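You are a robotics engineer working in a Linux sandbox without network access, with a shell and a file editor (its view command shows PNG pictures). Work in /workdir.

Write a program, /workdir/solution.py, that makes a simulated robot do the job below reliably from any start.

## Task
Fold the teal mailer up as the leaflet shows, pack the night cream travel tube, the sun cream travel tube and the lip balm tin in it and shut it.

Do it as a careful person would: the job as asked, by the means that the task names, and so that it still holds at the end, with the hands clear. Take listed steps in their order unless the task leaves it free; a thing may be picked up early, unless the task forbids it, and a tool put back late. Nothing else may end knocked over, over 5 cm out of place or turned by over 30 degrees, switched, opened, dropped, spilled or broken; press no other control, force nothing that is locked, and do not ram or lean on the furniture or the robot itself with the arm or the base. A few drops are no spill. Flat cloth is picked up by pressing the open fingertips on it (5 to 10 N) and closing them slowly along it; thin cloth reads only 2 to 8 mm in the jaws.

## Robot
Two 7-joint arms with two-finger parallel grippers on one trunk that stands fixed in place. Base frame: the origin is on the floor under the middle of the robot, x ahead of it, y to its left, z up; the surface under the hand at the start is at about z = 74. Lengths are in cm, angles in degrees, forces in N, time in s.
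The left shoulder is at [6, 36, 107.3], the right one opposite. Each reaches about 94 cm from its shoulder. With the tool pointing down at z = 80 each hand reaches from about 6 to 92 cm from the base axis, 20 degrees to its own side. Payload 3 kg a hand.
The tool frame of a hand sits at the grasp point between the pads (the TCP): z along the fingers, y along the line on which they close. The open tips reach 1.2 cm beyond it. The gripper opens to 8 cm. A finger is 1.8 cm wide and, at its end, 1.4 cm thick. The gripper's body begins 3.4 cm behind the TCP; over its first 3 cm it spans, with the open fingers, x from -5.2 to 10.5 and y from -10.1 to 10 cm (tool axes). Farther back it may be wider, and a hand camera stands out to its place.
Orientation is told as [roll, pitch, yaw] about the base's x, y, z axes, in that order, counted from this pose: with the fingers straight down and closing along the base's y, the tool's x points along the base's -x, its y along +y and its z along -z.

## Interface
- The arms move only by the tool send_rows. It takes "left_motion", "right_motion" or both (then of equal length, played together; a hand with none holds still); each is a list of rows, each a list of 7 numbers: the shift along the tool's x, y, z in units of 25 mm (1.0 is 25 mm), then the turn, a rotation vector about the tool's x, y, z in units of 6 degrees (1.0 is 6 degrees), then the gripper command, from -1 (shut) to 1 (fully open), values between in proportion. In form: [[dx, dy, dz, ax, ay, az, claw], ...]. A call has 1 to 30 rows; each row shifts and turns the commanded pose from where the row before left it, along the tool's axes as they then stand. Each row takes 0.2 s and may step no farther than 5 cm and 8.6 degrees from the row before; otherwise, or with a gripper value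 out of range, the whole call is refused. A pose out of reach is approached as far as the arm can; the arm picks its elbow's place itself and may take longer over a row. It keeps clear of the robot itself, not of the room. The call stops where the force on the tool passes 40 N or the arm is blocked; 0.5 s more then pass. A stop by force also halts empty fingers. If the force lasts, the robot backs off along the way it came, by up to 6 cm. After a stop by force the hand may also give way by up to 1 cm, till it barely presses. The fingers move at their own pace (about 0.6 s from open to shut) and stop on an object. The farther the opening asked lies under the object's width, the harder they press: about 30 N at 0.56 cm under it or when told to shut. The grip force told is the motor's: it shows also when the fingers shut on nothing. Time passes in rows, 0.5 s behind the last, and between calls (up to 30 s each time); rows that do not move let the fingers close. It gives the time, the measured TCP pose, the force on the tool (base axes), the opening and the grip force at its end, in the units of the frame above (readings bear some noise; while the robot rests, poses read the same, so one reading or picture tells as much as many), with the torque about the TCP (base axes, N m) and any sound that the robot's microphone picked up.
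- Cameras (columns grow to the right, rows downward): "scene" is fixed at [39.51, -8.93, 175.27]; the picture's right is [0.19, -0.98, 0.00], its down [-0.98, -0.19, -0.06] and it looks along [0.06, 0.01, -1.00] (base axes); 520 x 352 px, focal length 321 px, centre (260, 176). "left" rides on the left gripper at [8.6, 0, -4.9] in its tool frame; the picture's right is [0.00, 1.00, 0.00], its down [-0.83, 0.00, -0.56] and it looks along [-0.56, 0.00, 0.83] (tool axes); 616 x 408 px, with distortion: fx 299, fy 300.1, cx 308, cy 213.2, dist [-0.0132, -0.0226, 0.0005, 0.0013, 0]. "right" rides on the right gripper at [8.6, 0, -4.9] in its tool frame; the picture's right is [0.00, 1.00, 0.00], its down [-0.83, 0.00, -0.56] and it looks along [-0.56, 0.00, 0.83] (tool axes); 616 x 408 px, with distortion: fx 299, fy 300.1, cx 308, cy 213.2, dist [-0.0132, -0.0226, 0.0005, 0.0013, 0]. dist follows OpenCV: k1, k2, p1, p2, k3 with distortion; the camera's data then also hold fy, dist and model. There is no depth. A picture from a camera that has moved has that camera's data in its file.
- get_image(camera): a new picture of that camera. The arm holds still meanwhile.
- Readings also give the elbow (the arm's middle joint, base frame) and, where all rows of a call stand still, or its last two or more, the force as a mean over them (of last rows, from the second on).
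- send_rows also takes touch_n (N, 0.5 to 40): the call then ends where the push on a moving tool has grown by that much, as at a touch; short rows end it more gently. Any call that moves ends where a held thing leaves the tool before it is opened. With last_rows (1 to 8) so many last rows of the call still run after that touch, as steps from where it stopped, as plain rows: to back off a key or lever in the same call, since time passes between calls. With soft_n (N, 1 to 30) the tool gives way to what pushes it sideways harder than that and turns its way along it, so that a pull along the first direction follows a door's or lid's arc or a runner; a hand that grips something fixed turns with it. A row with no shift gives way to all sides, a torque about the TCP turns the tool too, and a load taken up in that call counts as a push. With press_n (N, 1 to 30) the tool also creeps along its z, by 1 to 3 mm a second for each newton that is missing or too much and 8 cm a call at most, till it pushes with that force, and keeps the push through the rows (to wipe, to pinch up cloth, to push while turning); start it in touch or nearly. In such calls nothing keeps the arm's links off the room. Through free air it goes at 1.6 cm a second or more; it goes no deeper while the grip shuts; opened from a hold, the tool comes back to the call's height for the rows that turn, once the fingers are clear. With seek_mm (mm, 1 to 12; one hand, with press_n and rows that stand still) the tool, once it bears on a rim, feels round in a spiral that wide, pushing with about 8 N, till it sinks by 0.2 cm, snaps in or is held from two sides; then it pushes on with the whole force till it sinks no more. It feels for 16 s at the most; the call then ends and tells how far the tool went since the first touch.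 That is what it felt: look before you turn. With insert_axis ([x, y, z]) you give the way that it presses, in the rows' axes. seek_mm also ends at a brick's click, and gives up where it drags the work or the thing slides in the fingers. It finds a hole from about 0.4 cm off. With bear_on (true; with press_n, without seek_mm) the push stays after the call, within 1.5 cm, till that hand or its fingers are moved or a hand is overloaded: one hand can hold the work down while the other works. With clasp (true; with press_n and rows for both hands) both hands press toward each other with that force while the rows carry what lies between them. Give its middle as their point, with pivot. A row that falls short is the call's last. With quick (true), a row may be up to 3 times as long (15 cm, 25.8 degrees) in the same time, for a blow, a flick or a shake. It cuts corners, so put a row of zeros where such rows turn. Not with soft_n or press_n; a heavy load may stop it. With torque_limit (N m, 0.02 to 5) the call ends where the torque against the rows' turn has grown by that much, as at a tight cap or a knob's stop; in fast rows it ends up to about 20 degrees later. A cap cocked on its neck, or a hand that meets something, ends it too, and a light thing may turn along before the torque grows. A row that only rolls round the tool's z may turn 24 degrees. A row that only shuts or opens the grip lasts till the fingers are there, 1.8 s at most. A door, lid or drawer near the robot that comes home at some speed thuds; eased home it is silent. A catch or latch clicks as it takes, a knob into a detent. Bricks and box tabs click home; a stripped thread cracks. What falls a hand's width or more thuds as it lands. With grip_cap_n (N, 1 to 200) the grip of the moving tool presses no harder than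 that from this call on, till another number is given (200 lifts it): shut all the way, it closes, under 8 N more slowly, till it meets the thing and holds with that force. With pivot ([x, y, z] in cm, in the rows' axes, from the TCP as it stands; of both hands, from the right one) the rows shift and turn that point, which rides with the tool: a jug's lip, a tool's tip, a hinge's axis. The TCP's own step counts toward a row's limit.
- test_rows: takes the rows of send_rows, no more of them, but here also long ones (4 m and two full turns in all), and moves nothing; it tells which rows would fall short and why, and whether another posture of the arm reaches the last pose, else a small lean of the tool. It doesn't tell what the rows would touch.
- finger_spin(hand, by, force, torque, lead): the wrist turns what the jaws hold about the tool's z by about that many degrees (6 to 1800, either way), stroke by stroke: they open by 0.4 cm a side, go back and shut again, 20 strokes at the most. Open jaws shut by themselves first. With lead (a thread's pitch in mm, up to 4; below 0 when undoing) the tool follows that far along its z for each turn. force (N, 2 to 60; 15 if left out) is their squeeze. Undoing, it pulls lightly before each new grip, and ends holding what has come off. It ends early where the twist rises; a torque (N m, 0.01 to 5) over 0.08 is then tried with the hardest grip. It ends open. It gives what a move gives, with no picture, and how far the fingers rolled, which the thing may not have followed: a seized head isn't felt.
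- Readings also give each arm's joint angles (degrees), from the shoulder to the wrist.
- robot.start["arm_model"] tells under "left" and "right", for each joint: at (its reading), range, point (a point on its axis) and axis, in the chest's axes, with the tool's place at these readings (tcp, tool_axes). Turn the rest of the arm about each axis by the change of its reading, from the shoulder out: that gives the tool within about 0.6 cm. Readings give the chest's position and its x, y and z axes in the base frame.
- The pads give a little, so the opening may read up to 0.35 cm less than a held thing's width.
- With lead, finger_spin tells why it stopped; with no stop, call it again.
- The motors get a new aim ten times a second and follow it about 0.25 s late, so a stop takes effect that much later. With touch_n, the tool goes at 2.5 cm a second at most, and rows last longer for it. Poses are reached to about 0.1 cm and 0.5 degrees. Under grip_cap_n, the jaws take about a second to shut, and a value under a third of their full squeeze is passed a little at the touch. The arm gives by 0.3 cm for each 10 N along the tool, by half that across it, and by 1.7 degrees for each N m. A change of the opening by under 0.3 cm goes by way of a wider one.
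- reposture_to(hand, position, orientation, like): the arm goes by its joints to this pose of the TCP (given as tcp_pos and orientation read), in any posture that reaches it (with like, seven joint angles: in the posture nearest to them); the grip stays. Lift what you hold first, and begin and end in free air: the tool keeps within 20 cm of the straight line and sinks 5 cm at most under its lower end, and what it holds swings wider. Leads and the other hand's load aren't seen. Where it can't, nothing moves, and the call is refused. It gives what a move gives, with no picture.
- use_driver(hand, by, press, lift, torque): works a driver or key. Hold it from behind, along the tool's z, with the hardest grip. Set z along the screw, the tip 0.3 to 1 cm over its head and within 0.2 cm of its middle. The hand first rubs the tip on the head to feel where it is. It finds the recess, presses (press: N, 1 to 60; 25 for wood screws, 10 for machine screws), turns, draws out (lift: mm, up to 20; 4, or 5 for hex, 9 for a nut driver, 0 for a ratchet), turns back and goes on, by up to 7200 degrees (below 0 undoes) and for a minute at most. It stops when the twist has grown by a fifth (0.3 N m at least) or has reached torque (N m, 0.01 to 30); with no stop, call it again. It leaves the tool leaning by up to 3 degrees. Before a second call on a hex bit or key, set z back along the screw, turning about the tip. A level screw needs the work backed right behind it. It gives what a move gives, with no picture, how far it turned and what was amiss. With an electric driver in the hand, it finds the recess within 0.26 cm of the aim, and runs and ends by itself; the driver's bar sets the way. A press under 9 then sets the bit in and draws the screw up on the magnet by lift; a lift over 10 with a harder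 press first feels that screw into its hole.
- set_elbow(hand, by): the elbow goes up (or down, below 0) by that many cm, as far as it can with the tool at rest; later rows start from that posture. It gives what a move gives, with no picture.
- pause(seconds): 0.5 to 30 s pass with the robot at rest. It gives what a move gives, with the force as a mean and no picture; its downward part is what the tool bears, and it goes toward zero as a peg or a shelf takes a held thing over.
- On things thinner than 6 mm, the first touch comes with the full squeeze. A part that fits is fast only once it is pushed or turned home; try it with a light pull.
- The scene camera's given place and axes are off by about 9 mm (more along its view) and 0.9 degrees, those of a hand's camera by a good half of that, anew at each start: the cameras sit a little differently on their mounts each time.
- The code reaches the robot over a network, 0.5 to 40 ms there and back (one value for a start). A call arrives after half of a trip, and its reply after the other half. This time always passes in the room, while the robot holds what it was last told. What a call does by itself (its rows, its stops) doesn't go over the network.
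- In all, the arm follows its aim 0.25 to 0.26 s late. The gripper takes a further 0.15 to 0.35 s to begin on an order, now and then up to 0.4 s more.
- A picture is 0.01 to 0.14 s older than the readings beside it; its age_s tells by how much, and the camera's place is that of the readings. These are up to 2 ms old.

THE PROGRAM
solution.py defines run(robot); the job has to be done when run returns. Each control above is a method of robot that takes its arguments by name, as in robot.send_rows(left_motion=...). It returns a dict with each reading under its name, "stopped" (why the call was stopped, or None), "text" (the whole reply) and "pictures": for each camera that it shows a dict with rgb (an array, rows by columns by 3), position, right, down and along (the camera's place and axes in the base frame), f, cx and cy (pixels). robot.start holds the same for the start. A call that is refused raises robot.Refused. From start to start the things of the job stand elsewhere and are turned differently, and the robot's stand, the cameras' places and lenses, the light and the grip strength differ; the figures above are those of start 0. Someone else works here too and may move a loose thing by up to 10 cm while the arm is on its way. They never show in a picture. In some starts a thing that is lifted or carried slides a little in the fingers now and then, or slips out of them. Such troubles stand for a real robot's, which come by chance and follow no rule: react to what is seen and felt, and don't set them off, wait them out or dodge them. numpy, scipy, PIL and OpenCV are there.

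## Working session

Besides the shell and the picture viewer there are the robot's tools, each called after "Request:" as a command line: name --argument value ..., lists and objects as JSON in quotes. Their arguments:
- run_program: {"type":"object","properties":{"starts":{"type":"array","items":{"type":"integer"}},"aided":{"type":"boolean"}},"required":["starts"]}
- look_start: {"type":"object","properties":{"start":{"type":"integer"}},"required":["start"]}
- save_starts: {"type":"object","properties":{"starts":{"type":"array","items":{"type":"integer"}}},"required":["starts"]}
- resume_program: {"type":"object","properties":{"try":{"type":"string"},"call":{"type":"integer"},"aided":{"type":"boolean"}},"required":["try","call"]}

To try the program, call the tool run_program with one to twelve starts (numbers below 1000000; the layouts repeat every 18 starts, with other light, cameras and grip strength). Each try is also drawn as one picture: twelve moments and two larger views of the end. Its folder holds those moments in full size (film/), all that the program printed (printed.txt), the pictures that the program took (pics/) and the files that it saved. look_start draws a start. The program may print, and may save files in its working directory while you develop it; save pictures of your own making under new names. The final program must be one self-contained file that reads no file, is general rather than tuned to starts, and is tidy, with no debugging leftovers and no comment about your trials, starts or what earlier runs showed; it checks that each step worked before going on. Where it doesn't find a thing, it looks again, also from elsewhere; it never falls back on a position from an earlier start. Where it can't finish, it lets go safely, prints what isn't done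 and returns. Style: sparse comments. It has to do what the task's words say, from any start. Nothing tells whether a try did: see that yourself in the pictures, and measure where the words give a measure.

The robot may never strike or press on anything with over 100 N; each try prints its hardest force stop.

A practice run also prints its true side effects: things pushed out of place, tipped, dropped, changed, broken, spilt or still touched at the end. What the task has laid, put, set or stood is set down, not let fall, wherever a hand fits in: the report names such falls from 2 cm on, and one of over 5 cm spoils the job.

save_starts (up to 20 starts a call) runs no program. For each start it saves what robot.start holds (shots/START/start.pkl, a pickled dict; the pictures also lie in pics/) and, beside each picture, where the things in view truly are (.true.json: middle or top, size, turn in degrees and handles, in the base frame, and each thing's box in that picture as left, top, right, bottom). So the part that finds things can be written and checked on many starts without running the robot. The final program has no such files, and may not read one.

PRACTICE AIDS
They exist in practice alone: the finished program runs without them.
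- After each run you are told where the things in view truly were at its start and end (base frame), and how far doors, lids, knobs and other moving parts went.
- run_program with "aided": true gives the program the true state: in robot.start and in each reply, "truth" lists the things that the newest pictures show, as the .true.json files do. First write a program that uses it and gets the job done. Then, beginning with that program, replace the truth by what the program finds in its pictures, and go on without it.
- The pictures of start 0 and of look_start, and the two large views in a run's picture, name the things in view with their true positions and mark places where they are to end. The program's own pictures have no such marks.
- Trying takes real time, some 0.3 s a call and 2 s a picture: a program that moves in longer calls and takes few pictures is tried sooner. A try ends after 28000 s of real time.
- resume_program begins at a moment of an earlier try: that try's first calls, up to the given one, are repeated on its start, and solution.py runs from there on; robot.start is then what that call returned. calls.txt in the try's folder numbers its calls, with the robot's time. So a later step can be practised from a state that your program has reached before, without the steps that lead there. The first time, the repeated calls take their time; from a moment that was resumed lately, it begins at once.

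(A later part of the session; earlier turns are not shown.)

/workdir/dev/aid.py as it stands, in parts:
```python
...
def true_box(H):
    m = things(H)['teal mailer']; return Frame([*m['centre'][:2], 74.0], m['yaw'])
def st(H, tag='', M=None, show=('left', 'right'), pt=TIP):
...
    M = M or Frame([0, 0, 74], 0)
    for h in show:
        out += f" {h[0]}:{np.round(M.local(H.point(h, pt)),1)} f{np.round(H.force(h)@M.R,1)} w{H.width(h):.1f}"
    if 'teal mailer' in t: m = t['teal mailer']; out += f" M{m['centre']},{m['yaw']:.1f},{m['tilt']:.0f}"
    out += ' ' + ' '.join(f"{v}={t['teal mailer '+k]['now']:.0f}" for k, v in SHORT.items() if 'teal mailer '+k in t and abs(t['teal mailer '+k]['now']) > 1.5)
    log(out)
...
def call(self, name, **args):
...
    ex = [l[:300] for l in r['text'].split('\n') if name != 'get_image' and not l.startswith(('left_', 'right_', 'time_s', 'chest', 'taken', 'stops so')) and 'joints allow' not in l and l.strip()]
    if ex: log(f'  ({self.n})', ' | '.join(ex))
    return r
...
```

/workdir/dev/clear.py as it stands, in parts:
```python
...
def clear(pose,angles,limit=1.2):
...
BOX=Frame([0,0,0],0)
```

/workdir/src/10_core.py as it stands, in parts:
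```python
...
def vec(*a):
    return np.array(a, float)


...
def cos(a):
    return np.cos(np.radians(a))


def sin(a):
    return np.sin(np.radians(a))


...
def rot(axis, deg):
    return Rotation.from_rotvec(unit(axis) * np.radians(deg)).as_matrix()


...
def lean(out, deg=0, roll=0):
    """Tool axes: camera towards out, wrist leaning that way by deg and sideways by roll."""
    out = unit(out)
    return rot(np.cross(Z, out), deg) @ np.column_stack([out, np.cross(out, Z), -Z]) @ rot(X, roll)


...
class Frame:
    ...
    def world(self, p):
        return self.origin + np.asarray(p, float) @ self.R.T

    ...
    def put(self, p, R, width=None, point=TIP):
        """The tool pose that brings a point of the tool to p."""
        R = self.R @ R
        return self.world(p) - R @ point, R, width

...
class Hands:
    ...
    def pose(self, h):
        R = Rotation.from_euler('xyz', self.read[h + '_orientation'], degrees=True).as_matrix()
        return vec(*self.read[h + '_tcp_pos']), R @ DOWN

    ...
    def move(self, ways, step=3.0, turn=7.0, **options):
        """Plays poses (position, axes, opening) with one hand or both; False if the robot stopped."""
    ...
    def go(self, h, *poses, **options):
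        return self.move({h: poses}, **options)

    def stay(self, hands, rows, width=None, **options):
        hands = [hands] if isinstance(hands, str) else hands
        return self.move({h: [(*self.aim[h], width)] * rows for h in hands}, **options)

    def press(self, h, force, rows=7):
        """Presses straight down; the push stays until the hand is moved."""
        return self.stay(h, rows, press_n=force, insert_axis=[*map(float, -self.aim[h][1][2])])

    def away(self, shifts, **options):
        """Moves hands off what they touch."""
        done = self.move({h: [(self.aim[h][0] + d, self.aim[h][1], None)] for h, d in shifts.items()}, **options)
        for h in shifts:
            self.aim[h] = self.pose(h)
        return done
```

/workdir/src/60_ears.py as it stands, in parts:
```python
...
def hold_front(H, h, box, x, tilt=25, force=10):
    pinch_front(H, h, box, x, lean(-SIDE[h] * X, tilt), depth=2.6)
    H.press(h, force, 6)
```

```bash
cd /workdir; cat dev/aid.py dev/common.py dev/t.py dev/clear.py dev/b dev/l dev/m
```

```text
# ---- development aids
np.set_printoptions(precision=2, suppress=True, linewidth=200)
N0 = 0
LOG = open('log.txt', 'w')
def log(*a): print(*a, file=LOG, flush=True)
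SHORT = {'front wall':'F','back wall':'B','lid':'L','tuck flap':'T','left front ear':'lfe','right front ear':'rfe','left back ear':'lbe','right back ear':'rbe',
 'left outer wall':'lo','left wall top':'lt','left inner wall':'li','right outer wall':'ro','right wall top':'rt','right inner wall':'ri','left lid wing':'lw','right lid wing':'rw'}
def things(H):
    t = H.read.get('truth') or []
    if isinstance(t, dict): t = t.get('things', t)
    return {x['name']: x for x in t}
def true_box(H):
    m = things(H)['teal mailer']; return Frame([*m['centre'][:2], 74.0], m['yaw'])
def st(H, tag='', M=None, show=('left', 'right'), pt=TIP):
    t = things(H); out = f"[{getattr(H,'n',N0)}] {tag}"
    M = M or Frame([0, 0, 74], 0)
    for h in show:
        out += f" {h[0]}:{np.round(M.local(H.point(h, pt)),1)} f{np.round(H.force(h)@M.R,1)} w{H.width(h):.1f}"
    if 'teal mailer' in t: m = t['teal mailer']; out += f" M{m['centre']},{m['yaw']:.1f},{m['tilt']:.0f}"
    out += ' ' + ' '.join(f"{v}={t['teal mailer '+k]['now']:.0f}" for k, v in SHORT.items() if 'teal mailer '+k in t and abs(t['teal mailer '+k]['now']) > 1.5)
    log(out)
_call = Hands.call
def call(self, name, **args):
    r = _call(self, name, **args); self.n = getattr(self, 'n', N0) + 1
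    ex = [l[:300] for l in r['text'].split('\n') if name != 'get_image' and not l.startswith(('left_', 'right_', 'time_s', 'chest', 'taken', 'stops so')) and 'joints allow' not in l and l.strip()]
    if ex: log(f'  ({self.n})', ' | '.join(ex))
    return r
Hands.call = call
def carry(H, name, h, to):
    t = things(H)[name]; p = vec(*t['centre'][:2], 75.6)
    y = wrap(2*(t['yaw']+90+90*SIDE[h]))/2-90*SIDE[h] if 'tube' in name else -90*SIDE[h]
    R = rot(Z, y) @ DOWN
    H.go(h, (p+[0,0,14], R, 7), (p, R, 7)); H.stay(h, 5, 0)
    q = vec(*to, 75.7); H.go(h, (p+[0,0,1.5], R, 0), (q+[0,0,1.5], R, 0), (q, R, 0)); H.stay(h, 3, 7); H.away({h: 15*Z})
def look(H, cam='right'):
    H.move({h: [(vec(50,26*s,104), lean([0,s,0],0), None)] for h,s in SIDE.items()}); H.call('get_image', camera=cam); st(H,'look',show=())
    return true_box(H)
EDGE=Frame([40.2,0,74],0)
N0=124
def run(robot):
    H = Hands(robot); box=true_box(H); H.call('get_image',camera='right')
    s,h,o=1,'right','left'
    R=lean(-s*X,10)
    pinch_front(H,o,box,-7.3*s,R,depth=2.4); st(H,'pinch',box,[o])
    H.go(h,*lid_pull_way(box,s)); st(H,'pulled',box)
    H.stay(o,3,.7); H.go(o,box.put((-7.3*s,-5.65,2.2),R,.7),step=.5); st(H,'loose',box)
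    H.press(o,8,14); st(H,'trap',box); H.stay(o,4,0); st(H,'shut',box)
    H.go(h,box.put((11*s,13,10),lean(s*X,60)),box.put((19*s,11,12),lean(s*X,60))); st(H,'free',box)
    H.go(h,box.put((12*s,0,14),lean(s*X,30),8)); H.call('get_image',camera=h)
    H.go(h,box.put((20*s,0,7),lean(s*X,45),8)); H.call('get_image',camera=h)
import glob
for f in sorted(glob.glob('/workdir/src/*.py')): exec(open(f).read())
np.set_printoptions(precision=1, suppress=True, linewidth=200)
def _box(x0,x1,y0,y1,z0,z1,d=.3):
    g=np.stack(np.meshgrid(*[np.linspace(a,b,int(abs(b-a)/d)+2) for a,b in((x0,x1),(y0,y1),(z0,z1))]),-1).reshape(-1,3)
    return g[np.isclose(g,[x0,y0,z0]).any(1)|np.isclose(g,[x1,y1,z1]).any(1)]
def hand_parts(w):
    P={'body':_box(-3.2,3.2,-10.2,10.2,-10,-3.4),'blk':_box(-5.2,-3.2,-1.75,1.75,-9,-4.3),'cam':_box(7,10.5,-2,2,-8,-3.9),'wrist':_box(-4.5,4.5,-4.5,4.5,-20,-10,.6)}
    for s in(1,-1):
        f=_box(-.9,.9,0,1,-3.4,1.23,.15); f[:,1]=s*(w/2+f[:,1]*np.interp(f[:,2],[-3.4,-.8,1.23],[2.6,1.5,1.4])); P['f%+d'%s]=f
    return P
def clear(pose,angles,limit=1.2):
    p,R,w=pose; out=[]; pl=folded(angles)
    for hn,pts in hand_parts(w).items():
        W=pts@R.T+p
        if W[:,2].min()<limit: out.append((W[:,2].min(),hn,'table'))
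        for n,(Rr,t) in pl.items():
            q=(W-t)@Rr; poly=np.array(PANELS[n][3],np.float32); m=(abs(q[:,2]-.15)<limit+.15)&(q[:,:2]>poly.min(0)-limit).all(1)&(q[:,:2]<poly.max(0)+limit).all(1)
            if not m.any(): continue
            q=q[m]; d=np.array([cv2.pointPolygonTest(poly,(float(a),float(b)),True) for a,b in q[:,:2]])
            e=np.hypot(np.maximum(-d,0),np.maximum(abs(q[:,2]-.15)-.15,0)); ins=(d>0)&(e<.08)
            v=-d[ins].max() if ins.any() else e.min()
            if v<limit: out.append((v,hn,n))
    return ' '.join(f"{h}/{n if isinstance(n,str) else n[0]+'%+d'%n[1]}:{v:.1f}" for v,h,n in sorted(out,key=lambda o:o[0]))
BOX=Frame([0,0,0],0)
#!/bin/bash
cd /workdir; cat src/*.py dev/aid.py dev/common.py ${1:-dev/t.py} > solution.py; python3 -m py_compile solution.py
#!/bin/bash
d=$(ls -dt /workdir/runs/*/ | head -1); echo $d last call: $(tail -1 $d/calls.txt); cat $d/log.txt | sed 's/np.float64//g; s/array//g; s/the force on the tool passed its limit/FORCE/; s/ (the readings are from after the stop); the commanded pose is now the measured one//; s/  */ /g; s/\[ /[/g' | cut -c1-${1:-330}
#!/usr/bin/env python3
import sys,glob,os,cv2,numpy as np
a=sys.argv[1:]
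d=sorted(glob.glob('/workdir/runs/*/'),key=os.path.getmtime)[-1]
if a and a[0].startswith('r='): d=sorted(glob.glob('/workdir/runs/'+a.pop(0)[2:]+'*/'))[-1]
fs=sorted(glob.glob(d+'pics/*.png'))
fs=[f for f in fs if not os.path.basename(f).startswith('000')]
if a and a[0].startswith('c='): c=a.pop(0)[2:]; fs=[f for f in fs if c in os.path.basename(f)]
if a and a[0].startswith('f='): d2=a.pop(0)[2:]; fs=sorted(glob.glob(d+d2))
if a: fs=eval('fs['+a[0]+']') if ':' in a[0] else [fs[int(i)] for i in a[0].split(',')]
ims=[]
for f in fs:
    im=cv2.imread(f)
    if 'scene' not in f and '/pics/' in f: im=im[::-1,::-1]
    im=cv2.resize(im,(616,408)); cv2.putText(im,os.path.basename(f)[:-4],(5,400),0,.6,(0,0,255),2); ims.append(im)
n=len(ims); c=1 if n==1 else 2 if n in(2,4) else 3 if n<=9 else 4
while len(ims)%c: ims.append(np.zeros_like(ims[0]))
o=np.vstack([np.hstack(ims[i:i+c]) for i in range(0,len(ims),c)])
W=int(a[1]) if len(a)>1 else 1400
if o.shape[1]>W: o=cv2.resize(o,None,fx=W/o.shape[1],fy=W/o.shape[1],interpolation=cv2.INTER_AREA)
cv2.imwrite('/workdir/pics/m.png',o)
```

```bash
cd /workdir; ls runs | tail -8; ls runs/037_start1 runs/037_start1/film runs/037_start1/pics | head -60; ls start0 start0/pics; cat runs/036_start1/printed.txt | head -30
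```

```text
030_start1
031_start1
032_start1
033_start1
034_start1
035_start1
036_start1
037_start1
runs/037_start1:
calls.txt
film
film.png
log.txt
pics
printed.txt
solution.py

runs/037_start1/film:
00_156s.png
01_169s.png
02_182s.png
03_182s.png
04_191s.png
05_203s.png
06_214s.png
07_226s.png
08_239s.png
09_239s.png
10_252s.png
11_263s.png

runs/037_start1/pics:
159_left.json
159_left.png
160_right.json
160_right.png
172_right.json
172_right.png
174_right.json
174_right.png
start0:
pics

start0/pics:
000_left.json
000_left.png
000_right.json
000_right.png
000_scene.json
000_scene.png
```

View /workdir/pics/m.png

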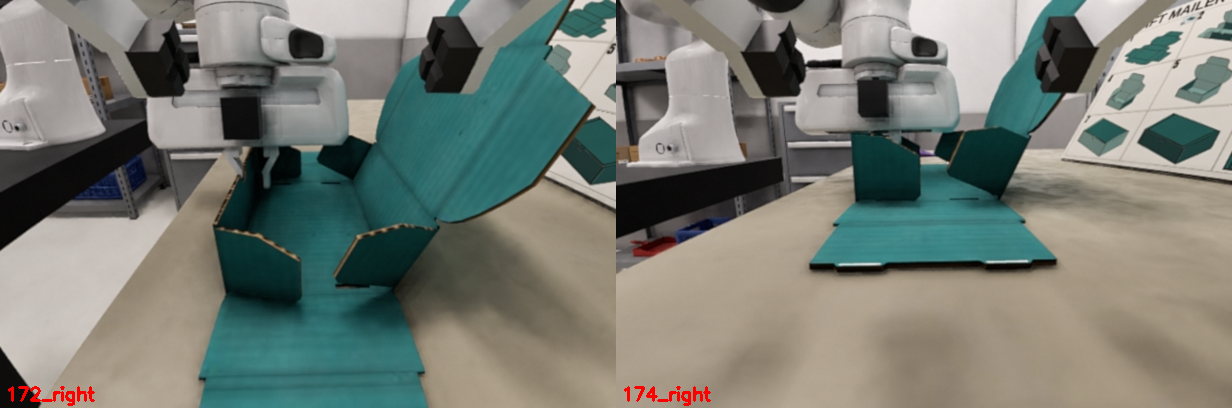

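```bash
cd /workdir
cat > src/70_sides.py <<'E'


def lid_pull_way(box, s):
    """A nearly level finger behind the wing draws the back wall upright."""
    R = lean(s * X, 60)
    arc = [vec(11 * s, 5.65 + 12.5 * cos(a) + 1.6 * sin(a), 12.5 * sin(a) - 1.3 * cos(a)) for a in (40, 55, 70, 85, 97)]
    return [box.put(p, R, 0) for p in [arc[0] + vec(7 * s, 0, 5), arc[0] + 4 * s * X, *arc]]


def across(box, s, x, y, z, tilt, width, edge):
    """Fingers closing across a side wall; the point is edge inwards of the middle between their tips."""
    return box.put((s * x, y, z), lean(-Y, 0, -s * tilt), width, vec(0, s * edge, 1.23))


def swung(box, pose, crease, deg):
    """A pose turned about the front or back crease."""
    c, R = box.world((0, crease, .15)), rot(box.R @ X, deg)
    return c + R @ (pose[0] - c), R @ pose[1], None


def raise_way(box, s, angles):
    return [across(box, s, 9.33 + 10.8 * cos(a) + .15 * sin(a), np.interp(a, [20, 70], [-3.1, -1.5]), .15 + 10.8 * sin(a) - .15 * cos(a),
                   np.interp(a, [8, 30], [25, 35]), 0, 1.4) for a in angles]


def roll_way(box, s):
    over = [across(box, s, 9.2 + r * cos(a) + .2 * sin(a), -1.5, 5.95 + r * sin(a) - .2 * cos(a), tilt, w, w / 2 + 1.4)
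            for a, r, tilt, w in ((105, 4.7, 35, 0), (120, 4.6, 32, 2), (135, 4.6, 28, 4), (150, 4.6, 22, 4))]
    down = [across(box, s, x, -1.5, z, tilt, 4, -2) for x, z, tilt in ((10.0, 5.6, 17), (9.7, 4.6, 12), (9.6, 3.6, 6), (9.6, 2.4, 0))]
    return over + down
E
cat > /tmp/c.py <<'E'
exec(open('/workdir/dev/clear.py').read())
A={'front':90,'back':90,**{(e,s):90 for e in('front ear','back ear') for s in(1,-1)}}
for a,p in zip((8,20,40,60,80,90),raise_way(BOX,1,(8,20,40,60,80,90))): print(a,clear(p,{**A,('outer',1):a+4*(a<50)}))
for a,p in zip((105,120,135,150,172,190,205,222),roll_way(BOX,1)): print(a,p[0],clear(p,{**A,('outer',1):90,('top',1):(a-90)/2,('inner',1):(a-90)/2}))
E
python3 /tmp/c.py
cat > dev/t.py <<'E'
N0=124
def run(robot):
    H = Hands(robot); box=true_box(H); H.call('get_image',camera='right')
    s,h,o=1,'right','left'
    hold_front(H,o,box,-5*s); st(H,'held',box,[o])
    H.away({o:.35*Z}); base=H.aim[o]
    up=swung(box,base,5.65,-20)
    H.move({o:[swung(box,base,5.65,-a) for a in (7,14,20)]}); st(H,'pitched',box,[o])
    H.go(h,across(box,s,23,-3.1,9,25,0,1.4),across(box,s,23,-3.1,1.6,25,0,1.4),across(box,s,20.6,-3.1,1.6,25,0,1.4)); st(H,'under',box)
    H.call('get_image',camera=h)
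    H.go(h,across(box,s,20.3,-3.1,2.4,27,0,1.4)); st(H,'under',box)
    H.move({o:[swung(box,base,5.65,-a) for a in (14,7,0)]}); H.press(o,10,5); st(H,'down',box)
    for a in ((16,24,32),(45,60),(75,90)):
        H.go(h,*raise_way(box,s,a),step=1.5); st(H,'raise',box)
    for p in roll_way(box,s):
        H.go(h,p,step=1); st(H,'roll',box)
    H.call('get_image',camera=h)
    for w in (3.2,2.4,1.6,0):
        H.go(h,across(box,s,9.55+.5*(w==0),-1.5,2.4,0,None,-max(w,2)/2 if w==0 else -w/2)); H.stay(h,3,w); st(H,'close',box)
    H.call('get_image',camera=h); H.call('get_image',camera='scene')
E
dev/b
```

```text
8 f+1/inner+1:-0.2 f-1/table:0.3 body/table:0.8 f+1/table:0.9
20 f+1/inner+1:0.2
40 f+1/inner+1:0.6
60 f+1/inner+1:-0.7
80 f+1/inner+1:-0.7
90 f+1/inner+1:-0.7 f-1/inner+1:1.1
105 [10.  -1.5 10.7] f+1/inner+1:-1.1 f-1/inner+1:0.8
120 [ 9.8 -1.5  9.8] f+1/inner+1:-1.2
135 [ 9.7 -1.5  8.8] f+1/inner+1:-1.4
150 [ 8.9 -1.5  8.3] f+1/inner+1:-2.0 f-1/top+1:1.1 f-1/outer+1:1.1
172 [ 8.4 -1.5  7.4] f+1/inner+1:0.1 f-1/outer+1:0.5 f-1/top+1:0.6 f-1/front ear+1:0.9
190 [ 8.  -1.5  6.2] f+1/inner+1:-2.3 f-1/outer+1:0.2 f-1/top+1:0.5 f-1/front ear+1:0.5 f-1/inner+1:1.1
205 [ 7.7 -1.5  5. ] f+1/inner+1:-2.0 f-1/outer+1:0.1 f-1/top+1:0.4 f-1/front ear+1:0.4 f-1/inner+1:1.0 f-1/back ear+1:1.1
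222 [ 7.6 -1.5  3.6] f+1/inner+1:-1.2 f-1/outer+1:0.1 f-1/top+1:0.2 f-1/front ear+1:0.4 f-1/inner+1:0.8 body/top+1:1.0 body/inner+1:1.0 f-1/back ear+1:1.1
```

Request:
resume_program --try "036_start1" --call 124 --aided true

```text
start 1: the program ran to its end; ended at 292 s after 34 calls; force stops 5, the hardest at 52 N; side effects: gift box front is still touched; gift box right side is still touched; gift box right inner is still touched; picture: runs/038_start1/film.png
truly, at the start (base frame, cm): teal mailer middle [56.3, -0.6, 74.1], turned -65.0 degrees; night cream travel tube middle [54.1, 43.3, 74.8], turned -71.0 degrees; teal mailer inside top [56.7, -0.5, 74.3], turned -65.0 degrees; sun cream travel tube middle [52.2, -22.8, 74.8], turned -128.0 degrees; lip balm tin middle [74.7, -15.5, 74.9], turned -20.0 degrees; teal mailer right inner wall middle [64.1, -17.1, 74.1], turned to 0.0 degrees (shut 90.0, open 0.0); teal mailer right front ear middle [53.8, -14.6, 74.1], turned to -0.0 degrees (shut 90.0, open 0.0); teal mailer left inner wall middle [48.5, 15.8, 74.1], turned to 0.0 degrees (shut 90.0, open 0.0); teal mailer right wall top middle [62.8, -14.4, 74.1], turned to 0.0 degrees (shut 90.0, open 0.0); teal mailer right outer wall middle [61.5, -11.6, 74.1], turned to -0.0 degrees (shut 90.0, open 0.0); teal mailer left wall top middle [49.8, 13.1, 74.1], turned to 0.0 degrees (shut 90.0, open 0.0); teal mailer left outer wall middle [51.1, 10.3, 74.1], turned to -0.0 degrees (shut 90.0, open 0.0); teal mailer left back ear middle [58.9, 13.3, 74.1], turned to 0.0 degrees (shut 90.0, open 0.0); teal mailer right back ear middle [68.7, -7.4, 74.1], turned to 0.0 degrees (shut 90.0, open 0.0); teal mailer left front ear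 middle [43.9, 6.2, 74.1], turned to -0.0 degrees (shut 90.0, open 0.0); teal mailer front wall middle [48.8, -4.2, 74.1], turned to 0.0 degrees (shut 90.0, open 0.0)
truly, at the end (base frame, cm): teal mailer middle [54.2, 0.1, 74.1], turned -90.0 degrees; night cream travel tube middle [54.1, 43.3, 74.8], turned -71.0 degrees; teal mailer inside top [54.6, 0.1, 74.3], turned -90.0 degrees; sun cream travel tube middle [51.9, -41.9, 74.8], turned -128.0 degrees; lip balm tin middle [67.9, -42.0, 74.9], turned -20.0 degrees; teal mailer right inner wall middle [54.3, -6.9, 78.8], turned to 109.6 degrees (shut 90.0, open 0.0); teal mailer right wall top middle [54.3, -9.2, 80.0], turned to 14.5 degrees (shut 90.0, open 0.0); teal mailer right outer wall middle [54.3, -9.3, 76.9], turned to 90.0 degrees (shut 90.0, open 0.0); teal mailer right front ear middle [51.1, -9.0, 76.8], turned to 89.6 degrees (shut 90.0, open 0.0); teal mailer left front ear middle [50.9, 9.7, 76.8], turned to 75.3 degrees (shut 90.0, open 0.0); teal mailer front wall middle [48.6, 0.0, 76.9], turned to 89.5 degrees (shut 90.0, open 0.0); teal mailer right back ear middle [58.9, -8.9, 77.6], turned to 90.0 degrees (shut 90.0, open 0.0); teal mailer left outer wall middle [54.1, 12.2, 74.2], turned to 0.5 degrees (shut 90.0, open 0.0); teal mailer left back ear middle [58.9, 9.6, 77.6], turned to 77.6 degrees (shut 90.0, open 0.0); teal mailer back wall middle [61.1, 0.1, 76.6], turned to 62.9 degrees (shut 90.0, open 0.0); teal mailer left wall top middle [54.1, 15.2, 74.2], turned to 0.0 degrees (shut 90.0, open 0.0)
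truly, parts that move: teal mailer right inner wall turns from 90 (shut) to 0 (open) degrees: 0 at the start, 0 to 109.6 on the way, 109.6 at the end; teal mailer right front ear turns from 90 (shut) to 0 (open) degrees: -0 at the start, -0 to 127.7 on the way, 89.6 at the end; teal mailer left inner wall turns from 90 (shut) to 0 (open) degrees: 0 at the start, 0 to 0 on the way, 0 at the end; teal mailer right wall top turns from 90 (shut) to 0 (open) degrees: 0 at the start, 0 to 48.1 on the way, 14.5 at the end; teal mailer right outer wall turns from 90 (shut) to 0 (open) degrees: -0 at the start, -0 to 91.7 on the way, 90 at the end; teal mailer left wall top turns from 90 (shut) to 0 (open) degrees: 0 at the start, 0 to 0 on the way, 0 at the end; teal mailer left outer wall turns from 90 (shut) to 0 (open) degrees: -0 at the start, -0 to 0.8 on the way, 0.5 at the end; teal mailer left back ear turns from 90 (shut) to 0 (open) degrees: 0 at the start, 0 to 77.7 on the way, 77.6 at the end
```

```bash
cd /workdir; dev/l 260; dev/m f='film/*.png' 6: 1400
```

```text
/workdir/runs/038_start1/ last call: 158 292.5 s get_image
[129] held l:[-5. -5.5 3.2] f[-0.3 -2.1 9.9] w0.3 M[54.1, 0.3, 74.2],-90.0,0 F=90 B=57 lfe=75 rfe=76 lbe=78 rbe=73
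[131] pitched l:[-5. -4. 6.8] f[-0.2 -0.6 0.6] w0.3 M[54.3, 0.1, 76.1],-90.0,19 F=90 B=57 lfe=75 rfe=76 lbe=78 rbe=73
[132] under l:[-4.9 -3.9 6.9] f[-0.4 -0.7 0.8] w0.3 r:[22. -3. 0.9] f[0.1 0.4 0. ] w0.0 M[54.3, 0.0, 76.1],-90.0,20 F=90 B=57 lfe=75 rfe=76 lbe=78
[134] under l:[-5. -4. 6.9] f[-1.9 -0.3 -0.2] w0.3 r:[21.7 -3.1 1.7] f[1.8 -0.2 -0.5] w0.0 M[54.3, 0.1, 76.1],-90.0,20 F=90 B=57 lfe=75 rfe=76 lbe=78
[136] down l:[-4.9 -5.6 3.2] f[-0.1 -1.7 10.2] w0.3 r:[21.6 -3.1 1.7] f[1.6 -0.2 0.3] w0.0 M[54.0, 0.1, 74.2],-89.0,0 F=90 B=58 lfe=75 rfe=76 lbe=78 ro=9 rt=5 ri=4
[137] raise l:[-5. -5.6 3.2] f[-1.7 -0.4 7.7] w0.3 r:[19.8 -2.8 4.9] f[0.2 -0.8 -1.1] w0.0 M[54.2, 0.2, 74.2],-89.0,0 F=89 B=58 lfe=75 rfe=77 lbe=78 rbe=73 ro=20 rt=13 ri=11
[138] raise l:[-4.9 -5.5 3.2] f[-0.8 0.4 8.5] w0.3 r:[16.1 -1.9 8.6] f[1.4 -0.7 0.1] w0.0 M[54.3, 0.2, 74.1],-89.0,0 F=89 B=58 lfe=75 rfe=86 lbe=78 rbe=73 ro=51 rt=8 ri=7
[139] raise l:[-5. -5.5 3.2] f[-0.6 1.7 7.2] w0.3 r:[10.7 -1.5 10.1] f[1.3 -0.5 0. ] w0.0 M[54.2, 0.2, 74.1],-89.0,0 F=89 lfe=75 rfe=89 lbe=78 rbe=85 ro=82 rt=7 ri=6
[140] roll l:[-5. -5.5 3.2] f[-0.9 0.7 7.5] w0.3 r:[9.4 -1.4 9.7] f[0.3 -0.3 0.7] w0.0 M[54.2, 0.2, 74.2],-89.0,0 F=89 lfe=75 rfe=90 lbe=78 rbe=90 ro=90 rt=6 ri=5
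[141] roll l:[-5. -5.5 3.2] f[-0.2 0.5 7. ] w0.3 r:[9.2 -1.4 8.7] f[2.7 -1.3 0.4] w2.0 M[54.1, 0.2, 74.1],-89.0,0 F=89 lfe=75 rfe=90 lbe=78 rbe=92 ro=90 rt=15 ri=13
[142] roll l:[-5. -5.5 3.2] f[-0.5 0.6 7.2] w0.3 r:[9.2 -1.4 7.8] f[0.1 0.5 2.5] w4.0 M[54.1, 0.2, 74.1],-89.0,0 F=89 lfe=75 rfe=90 lbe=78 rbe=93 ro=90 rt=27 ri=14
[143] roll l:[-5. -5.6 3.2] f[0.1 0.2 7.5] w0.3 r:[8.6 -1.4 7.2] f[3.1 0.4 0.1] w4.0 M[54.1, 0.2, 74.2],-89.0,0 F=89 lfe=75 rfe=90 lbe=78 rbe=96 ro=90 rt=42 ri=13
[144] roll l:[-5. -5.6 3.2] f[-2.1 0.5 7.2] w0.3 r:[8.2 -1.4 6.4] f[1.5 -2.3 4.3] w4.0 M[54.1, 0.2, 74.1],-89.0,0 F=89 B=58 lfe=75 rfe=90 lbe=78 rbe=98 ro=90 rt=48 ri=25
[145] roll l:[-5. -5.5 3.2] f[-1.2 0.5 6.8] w0.3 r:[8. -1.3 5.6] f[5.3 -2.6 14. ] w4.0 M[54.1, 0.2, 74.1],-89.0,0 F=89 B=58 lfe=75 rfe=109 lbe=78 rbe=96 ro=91 rt=29 ri=67
[146] roll l:[-5. -5.6 3.2] f[0. 1.8 6.5] w0.3 r:[7.8 -1.2 5.3] f[9.6 -5.1 34.6] w3.9 M[54.1, 0.2, 74.1],-89.0,0 F=89 B=59 lfe=75 rfe=128 lbe=78 rbe=95 ro=92 rt=17 ri=87
 (147) stopped in row 2 (right hand): FORCE at 52 N
[147] roll l:[-5.1 -5.5 3.2] f[-1.2 0.6 1.1] w0.3 r:[7.6 -1. 5.1] f[-0.8 1.2 1.8] w4.0 M[54.1, 0.2, 74.1],-90.0,0 F=90 B=60 lfe=75 rfe=89 lbe=78 rbe=89 ro=87 rt=28 ri=82
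 (149) stopped in row 1 (right hand): FORCE at 45 N
[150] close l:[-5. -5.4 3.2] f[1.3 -0.8 2.3] w0.3 r:[7.5 -0.9 4.5] f[0.3 -2.3 4.9] w3.5 M[54.2, 0.2, 74.1],-90.0,0 F=90 B=61 lfe=75 rfe=90 lbe=78 rbe=90 ro=90 rt=20 ri=101
 (151) stopped in row 1 (right hand): FORCE at 41 N
[152] close l:[-5. -5.4 3.1] f[1.5 -0. 2.2] w0.3 r:[7.6 -0.8 4.4] f[-0.3 -0.4 4.5] w3.2 M[54.2, 0.2, 74.1],-90.0,0 F=90 B=62 lfe=75 rfe=90 lbe=78 rbe=90 ro=90 rt=15 ri=109
 (153) stopped in row 1 (right hand): FORCE at 43 N
[154] close l:[-5. -5.4 3.2] f[-0.5 -1. 0.5] w0.3 r:[7.7 -0.8 4.4] f[1.7 1.3 2.2] w3.2 M[54.2, 0.1, 74.1],-90.0,0 F=90 B=62 lfe=75 rfe=90 lbe=78 rbe=90 ro=90 rt=14 ri=110
 (155) stopped in row 1 (right hand): FORCE at 42 N
[156] close l:[-4.9 -5.4 3.2] f[1. -0. -0.5] w0.3 r:[7.8 -0.7 4.4] f[0.5 -0.7 4.7] w3.1 M[54.2, 0.1, 74.1],-90.0,0 F=90 B=63 lfe=75 rfe=90 lbe=78 rbe=90 ro=90 rt=14 ri=110
```

View /workdir/runs/038_start1/film.png

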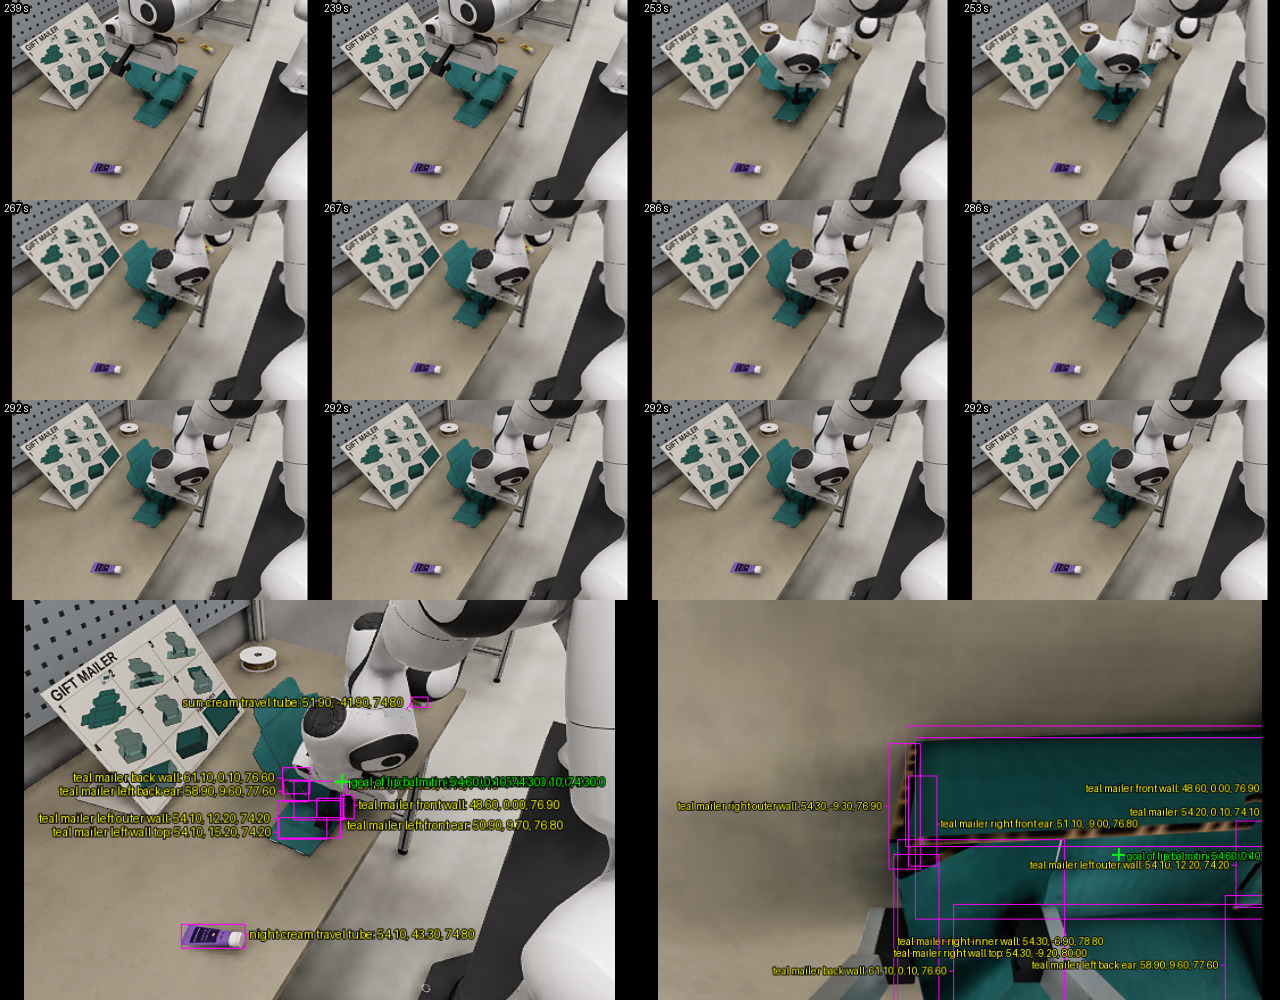

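```bash
cd /workdir; cat > dev/t.py <<'E'
N0=124
def run(robot):
    H = Hands(robot); box=true_box(H); H.call('get_image',camera='right')
    s,h,o=1,'right','left'
    R=lean(-s*X,8); x=-7.6*s
    at=lambda z,w,y=-5.65:(*swung(box,box.put((x,y,z),R),-5.65,12)[:2],w)
    H.go(o,at(10,5,-6),at(2.5,5,-6)); H.go(o,at(1.6,1.2),step=.5); st(H,'over',box,[o])
    H.stay(o,10,press_n=5); st(H,'palm',box,[o]); H.stay(o,4,0); st(H,'shut',box,[o])
    H.go(h,*lid_pull_way(box,s)); st(H,'pulled',box)
    base=H.aim[o]
    H.go(o,swung(box,base,-5.65,-12.5),turn=3); st(H,'trap',box)
    H.go(h,box.put((11*s,13,11),lean(s*X,60)),box.put((19*s,11,13),lean(s*X,60))); st(H,'free',box)
    base=H.aim[o]
    H.move({o:[swung(box,base,5.65,-a) for a in (7,14,20)]}); st(H,'pitched',box,[o])
    H.go(h,across(box,s,23,-3.1,9,25,0,1.4),across(box,s,23,-3.1,1.6,25,0,1.4),across(box,s,20.8,-3.1,1.6,25,0,1.4))
    H.go(h,across(box,s,20.3,-3.1,2.8,30,0,1.4)); st(H,'under',box)
    H.move({o:[swung(box,base,5.65,-a) for a in (14,7,0)]}); H.press(o,10,5); st(H,'down',box)
    for a in ((20,26,32),(45,60),(75,90)):
        H.go(h,*raise_way(box,s,a),step=1.5); st(H,'raise',box)
    for p in roll_way(box,s):
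        if not H.go(h,p,step=1): return
        st(H,'roll',box)
    for w in (3.2,2.4,1.6,0):
        H.go(h,across(box,s,9.55+.5*(w==0),-1.5,2.4,0,None,-max(w,2)/2 if w==0 else -w/2)); H.stay(h,3,w); st(H,'close',box)
    H.call('get_image',camera=h)
E
dev/b
```

```text
(no output)
```

Request:
resume_program --try "036_start1" --call 124 --aided true

```text
start 1: the program ran to its end; ended at 286 s after 33 calls; force stops 0; side effects: gift box front is still touched; gift box right front ear is still touched; picture: runs/039_start1/film.png
truly, at the start (base frame, cm): teal mailer middle [56.3, -0.6, 74.1], turned -65.0 degrees; night cream travel tube middle [54.1, 43.3, 74.8], turned -71.0 degrees; teal mailer inside top [56.7, -0.5, 74.3], turned -65.0 degrees; sun cream travel tube middle [52.2, -22.8, 74.8], turned -128.0 degrees; lip balm tin middle [74.7, -15.5, 74.9], turned -20.0 degrees; teal mailer right inner wall middle [64.1, -17.1, 74.1], turned to 0.0 degrees (shut 90.0, open 0.0); teal mailer right front ear middle [53.8, -14.6, 74.1], turned to -0.0 degrees (shut 90.0, open 0.0); teal mailer left inner wall middle [48.5, 15.8, 74.1], turned to 0.0 degrees (shut 90.0, open 0.0); teal mailer right wall top middle [62.8, -14.4, 74.1], turned to 0.0 degrees (shut 90.0, open 0.0); teal mailer right outer wall middle [61.5, -11.6, 74.1], turned to -0.0 degrees (shut 90.0, open 0.0); teal mailer left wall top middle [49.8, 13.1, 74.1], turned to 0.0 degrees (shut 90.0, open 0.0); teal mailer left outer wall middle [51.1, 10.3, 74.1], turned to -0.0 degrees (shut 90.0, open 0.0); teal mailer left back ear middle [58.9, 13.3, 74.1], turned to 0.0 degrees (shut 90.0, open 0.0); teal mailer right back ear middle [68.7, -7.4, 74.1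], turned to 0.0 degrees (shut 90.0, open 0.0); teal mailer left front ear middle [43.9, 6.2, 74.1], turned to -0.0 degrees (shut 90.0, open 0.0); teal mailer front wall middle [48.8, -4.2, 74.1], turned to 0.0 degrees (shut 90.0, open 0.0)
truly, at the end (base frame, cm): teal mailer middle [54.1, 0.0, 74.2], turned -90.0 degrees; night cream travel tube middle [54.1, 43.3, 74.8], turned -71.0 degrees; teal mailer inside top [54.5, 0.0, 74.3], turned -90.0 degrees; sun cream travel tube middle [51.9, -41.9, 74.8], turned -128.0 degrees; lip balm tin middle [67.9, -42.0, 74.9], turned -20.0 degrees; teal mailer right front ear middle [50.9, -9.0, 76.8], turned to 88.8 degrees (shut 90.0, open 0.0); teal mailer left front ear middle [50.8, 9.6, 76.8], turned to 75.5 degrees (shut 90.0, open 0.0); teal mailer right outer wall middle [54.1, -12.1, 74.2], turned to -0.0 degrees (shut 90.0, open 0.0); teal mailer right back ear middle [58.9, -9.7, 77.6], turned to 72.6 degrees (shut 90.0, open 0.0); teal mailer right wall top middle [54.1, -15.2, 74.2], turned to 0.3 degrees (shut 90.0, open 0.0); teal mailer front wall middle [48.4, 0.0, 76.9], turned to 90.1 degrees (shut 90.0, open 0.0); teal mailer left outer wall middle [54.0, 12.1, 74.2], turned to 0.4 degrees (shut 90.0, open 0.0); teal mailer left wall top middle [54.0, 15.2, 74.2], turned to 0.1 degrees (shut 90.0, open 0.0); teal mailer right inner wall middle [54.1, -18.2, 74.2], turned to 0.4 degrees (shut 90.0, open 0.0); teal mailer left back ear middle [58.8, 9.6, 77.6], turned to 76.3 degrees (shut 90.0, open 0.0); teal mailer left inner wall middle [54.0, 18.2, 74.2], turned to 0.0 degrees (shut 90.0, open 0.0)
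truly, parts that move: teal mailer right inner wall turns from 90 (shut) to 0 (open) degrees: 0 at the start, 0 to 5.4 on the way, 0.4 at the end; teal mailer right front ear turns from 90 (shut) to 0 (open) degrees: -0 at the start, -0 to 88.8 on the way, 88.8 at the end; teal mailer left inner wall turns from 90 (shut) to 0 (open) degrees: 0 at the start, 0 to 0 on the way, 0 at the end; teal mailer right wall top turns from 90 (shut) to 0 (open) degrees: 0 at the start, 0 to 6 on the way, 0.3 at the end; teal mailer right outer wall turns from 90 (shut) to 0 (open) degrees: -0 at the start, -0 to 7.8 on the way, -0 at the end; teal mailer left wall top turns from 90 (shut) to 0 (open) degrees: 0 at the start, 0 to 0.1 on the way, 0.1 at the end; teal mailer left outer wall turns from 90 (shut) to 0 (open) degrees: -0 at the start, -0 to 0.7 on the way, 0.4 at the end; teal mailer left back ear turns from 90 (shut) to 0 (open) degrees: 0 at the start, 0 to 77.7 on the way, 76.3 at the end
```

```bash
cd /workdir; dev/l 260
```

```text
/workdir/runs/039_start1/ last call: 157 285.9 s get_image
[127] over l:[-7.5 -5.8 1.6] f[-0.9 -0.5 -0.3] w1.2 M[54.0, 0.0, 74.1],-91.0,0 F=70 B=57 lfe=76 rfe=76 lbe=78 rbe=73
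[128] palm l:[-7.4 -5.7 1.1] f[-1.3 -1.2 4.1] w1.2 M[54.1, 0.0, 74.1],-91.0,0 F=70 B=57 lfe=76 rfe=76 lbe=78 rbe=73
[129] shut l:[-7.3 -5.5 1.1] f[0.1 1. 5.4] w0.3 M[54.3, 0.1, 74.2],-90.0,0 F=77 B=57 lfe=76 rfe=76 lbe=78 rbe=73
[130] pulled l:[-7.4 -5.6 1.1] f[-0.3 -1.3 5.5] w0.3 r:[11.3 5.9 12.5] f[0. 0. -1.2] w0.0 M[54.2, 0.0, 74.5],-90.0,3 F=81 B=92 L=2 lfe=76 lbe=78 rbe=73 rw=4
[131] trap l:[-7.3 -5.4 1.2] f[1.7 -0.9 7.5] w0.2 r:[11.3 5.9 12.5] f[0.7 -0. -0.7] w0.0 M[54.1, 0.0, 74.4],-90.0,2 F=92 B=92 L=2 lfe=76 rfe=76 lbe=78 rbe=73 rw=4
[132] free l:[-7.3 -5.4 1.2] f[0.7 -0.6 7.3] w0.3 r:[19.2 10.9 13.1] f[0. 0.1 0. ] w0.0 M[54.2, 0.0, 74.2],-90.0,0 F=90 B=66 lfe=76 rfe=76 lbe=78 rbe=73
[133] pitched l:[-7.4 -4.5 4.6] f[-0.4 -0.1 0.4] w0.3 M[54.5, 0.2, 75.9],-90.0,18 F=92 B=62 lfe=76 lbe=76 rbe=73
[135] under l:[-7.6 -4.5 4.6] f[-2.8 0.1 0.4] w0.2 r:[21.7 -3.2 2.2] f[3.1 0.9 -0.3] w0.0 M[54.4, 0.3, 75.9],-90.0,18 F=92 B=62 lfe=76 rfe=76 lbe=76
[137] down l:[-7.4 -5.5 1.2] f[-2.1 -0.3 9.3] w0.3 r:[21.7 -3.2 2.2] f[-0.8 -0.6 0.4] w0.0 M[54.1, 0.2, 74.2],-90.0,0 F=90 B=61 lfe=76 rfe=77 lbe=76
[138] raise l:[-7.4 -5.5 1.2] f[-1.1 -2.4 12.7] w0.3 r:[20. -2.7 5. ] f[0.2 -0.6 0.2] w0.0 M[54.1, 0.1, 74.2],-90.0,0 F=90 lfe=76 rfe=77 lbe=76 rbe=73
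[139] raise l:[-7.4 -5.5 1.2] f[1.4 0.1 9.9] w0.3 r:[16.2 -1.8 8.7] f[0. 0.4 -0.2] w0.0 M[54.1, 0.1, 74.2],-90.0,0 F=90 lfe=76 rfe=77 lbe=76 rbe=73
[140] raise l:[-7.4 -5.5 1.2] f[-0.9 -1.3 10.8] w0.3 r:[10.7 -1.4 10.3] f[-0.5 -0.4 0.7] w0.0 M[54.1, 0.1, 74.2],-90.0,0 F=90 lfe=76 rfe=77 lbe=76 rbe=73
[141] roll l:[-7.4 -5.5 1.2] f[1. -1.4 11.1] w0.3 r:[9.4 -1.4 9.7] f[-0.9 0.9 0. ] w0.0 M[54.1, 0.1, 74.2],-90.0,0 F=90 lfe=76 rfe=77 lbe=76 rbe=73
[142] roll l:[-7.4 -5.5 1.2] f[0.1 -2.6 11. ] w0.3 r:[9.2 -1.4 8.8] f[0.3 -0.6 -0.8] w2.0 M[54.1, 0.1, 74.2],-90.0,0 F=90 lfe=76 rfe=77 lbe=76 rbe=73
[143] roll l:[-7.4 -5.5 1.2] f[0.3 -0.7 11.8] w0.3 r:[9.2 -1.4 7.9] f[0.4 -0.2 -0.7] w4.0 M[54.1, 0.1, 74.2],-90.0,0 F=90 lfe=76 rfe=77 lbe=76 rbe=73
[144] roll l:[-7.4 -5.5 1.2] f[1.1 -0.6 11.1] w0.3 r:[8.6 -1.4 7.2] f[-0.5 -0.2 -0.4] w4.0 M[54.1, 0.1, 74.2],-90.0,0 F=90 lfe=76 rfe=77 lbe=76 rbe=73
[145] roll l:[-7.4 -5.5 1.2] f[1.5 -1.3 11.3] w0.3 r:[8.3 -1.4 6.3] f[-0.7 -0.4 -0.2] w4.0 M[54.1, 0.1, 74.2],-90.0,0 F=90 lfe=76 rfe=77 lbe=76 rbe=73
[146] roll l:[-7.4 -5.5 1.2] f[0.4 -1.2 11.1] w0.3 r:[8. -1.5 5.2] f[-1. 0.3 1. ] w4.0 M[54.1, 0.1, 74.2],-90.0,0 F=90 lfe=76 rfe=77 lbe=76 rbe=73
[147] roll l:[-7.4 -5.5 1.1] f[1.1 -0.8 12.7] w0.3 r:[7.8 -1.4 3.9] f[0. 0.7 -0.1] w4.0 M[54.1, 0.1, 74.2],-90.0,0 F=90 B=61 lfe=76 rfe=81 lbe=76 rbe=73
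[148] roll l:[-7.4 -5.5 1.1] f[1.7 -0.9 11.8] w0.3 r:[7.8 -1.5 2.5] f[1. 0.3 0.1] w4.0 M[54.1, 0.1, 74.2],-90.0,0 F=90 B=61 lfe=76 rfe=80 lbe=76 rbe=73
[150] close l:[-7.4 -5.5 1.1] f[-0. -1.4 11.4] w0.3 r:[8.2 -1.5 2.5] f[-0.5 -0.3 1. ] w3.2 M[54.1, 0.1, 74.2],-90.0,0 F=90 B=61 lfe=76 rfe=81 lbe=76 rbe=73
[152] close l:[-7.4 -5.5 1.1] f[0.1 0.4 10.7] w0.3 r:[8.6 -1.5 2.5] f[0.5 -0. -0.6] w2.4 M[54.1, 0.1, 74.2],-90.0,0 F=90 lfe=76 rfe=81 lbe=76 rbe=73
[154] close l:[-7.4 -5.5 1.1] f[0.5 -0.4 10.6] w0.3 r:[8.9 -1.4 2.5] f[0.6 0.2 0.5] w1.6 M[54.1, 0.1, 74.2],-90.0,0 F=90 lfe=76 rfe=82 lbe=76 rbe=73
[156] close l:[-7.3 -5.5 1.1] f[3.6 -0.4 10.9] w0.3 r:[9.1 -1.5 2.5] f[-3.7 -0.1 0.1] w0.3 M[54.1, 0.0, 74.2],-90.0,0 F=90 lfe=76 rfe=89 lbe=76 rbe=73
```

```bash
cd /workdir; cut -c1-200 runs/036_start1/log.txt | sed 's/  */ /g' | awk 'NR%3==1' | head -30; tail -25 runs/036_start1/solution.py
```

```text
[84] hold l:[-4.9 -5.7 3. ] f[-1.2 -2.5 12.6] w0.3 M[54.2, -0.1, 74.1],-90.0,0 F=90 B=60
[87] back r:[8.1 2.2 2.9] f[ 0.8 0.7 -0.6] w4.0 M[54.2, -0.1, 74.2],-90.0,0 F=90 B=71 rbe=76
[90] back r:[8.2 2.5 8.9] f[ 0.8 0.3 -0.5] w4.0 M[54.5, 0.2, 74.2],-89.0,0 F=90 B=55 rbe=73
[93] front r:[ 7.2 -2.3 2.9] f[-0.2 0.8 1.4] w0.0 M[54.4, 0.1, 74.1],-90.0,0 F=89 B=55 rfe=152 rbe=73
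[102] look M[54.1, 0.0, 74.1],-90.0,0 rfe=77 rbe=73
[108] back l:[-11.8 2.3 2.7] f[-1. 1.3 0.7] w4.0 M[53.9, -0.1, 74.1],-90.0,0 F=90 rfe=76 lbe=30 rbe=73
[111] back l:[-3.5 4.8 2.6] f[-10.6 -2.6 2.6] w4.0 M[54.4, -0.8, 74.1],-92.0,0 F=90 B=56 rfe=76 lbe=147 rbe=73
[114] front l:[-9.9 -2.2 2.9] f[-1.6 -0.3 1.3] w0.0 M[54.1, -0.3, 74.2],-91.0,0 F=90 B=56 lfe=88 rfe=76 lbe=77 rbe=73
[122] released r:[ 5.1 -9.4 12.3] f[ 0.7 0.4 -0.3] w4.0 M[53.9, -0.2, 74.1],-90.0,0 F=70 B=57 lfe=75 rfe=76 lbe=77 rbe=73
    if ex: log(f'  ({self.n})', ' | '.join(ex))
    return r
Hands.call = call
def carry(H, name, h, to):
    t = things(H)[name]; p = vec(*t['centre'][:2], 75.6)
    y = wrap(2*(t['yaw']+90+90*SIDE[h]))/2-90*SIDE[h] if 'tube' in name else -90*SIDE[h]
    R = rot(Z, y) @ DOWN
    H.go(h, (p+[0,0,14], R, 7), (p, R, 7)); H.stay(h, 5, 0)
    q = vec(*to, 75.7); H.go(h, (p+[0,0,1.5], R, 0), (q+[0,0,1.5], R, 0), (q, R, 0)); H.stay(h, 3, 7); H.away({h: 15*Z})
def look(H, cam='right'):
    H.move({h: [(vec(50,26*s,104), lean([0,s,0],0), None)] for h,s in SIDE.items()}); H.call('get_image', camera=cam); st(H,'look',show=())
    return true_box(H)
EDGE=Frame([40.2,0,74],0)
N0=79
def run(robot):
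    H = Hands(robot); box=true_box(H); H.call('get_image',camera='right')
    for s,h in ((1,'right'),(-1,'left')):
        o=OTHER[h]
        hold_front(H,o,box,-5*s); st(H,'hold',box,[o])
        way=back_ear_way(box,s)
        for i,j in ((0,2),(2,4),(4,6),(6,8),(8,9),(9,11)): H.go(h,*way[i:j],step=1.5); st(H,'back',box,[h])
        way=front_ear_way(box,s)
        for i,j in ((0,2),(2,9),(9,13),(13,16)): H.go(h,*way[i:j],step=1.5); st(H,'front',box,[h])
        H.go(h,(vec(50,26*SIDE[h],98), lean([0,SIDE[h],0],0), 8)); H.call('get_image',camera=h)
        H.go(o,(H.aim[o][0]+.35*Z,H.aim[o][1],0)); release_front(H,o,box); st(H,'released',box,[o]); box=look(H,h)
```

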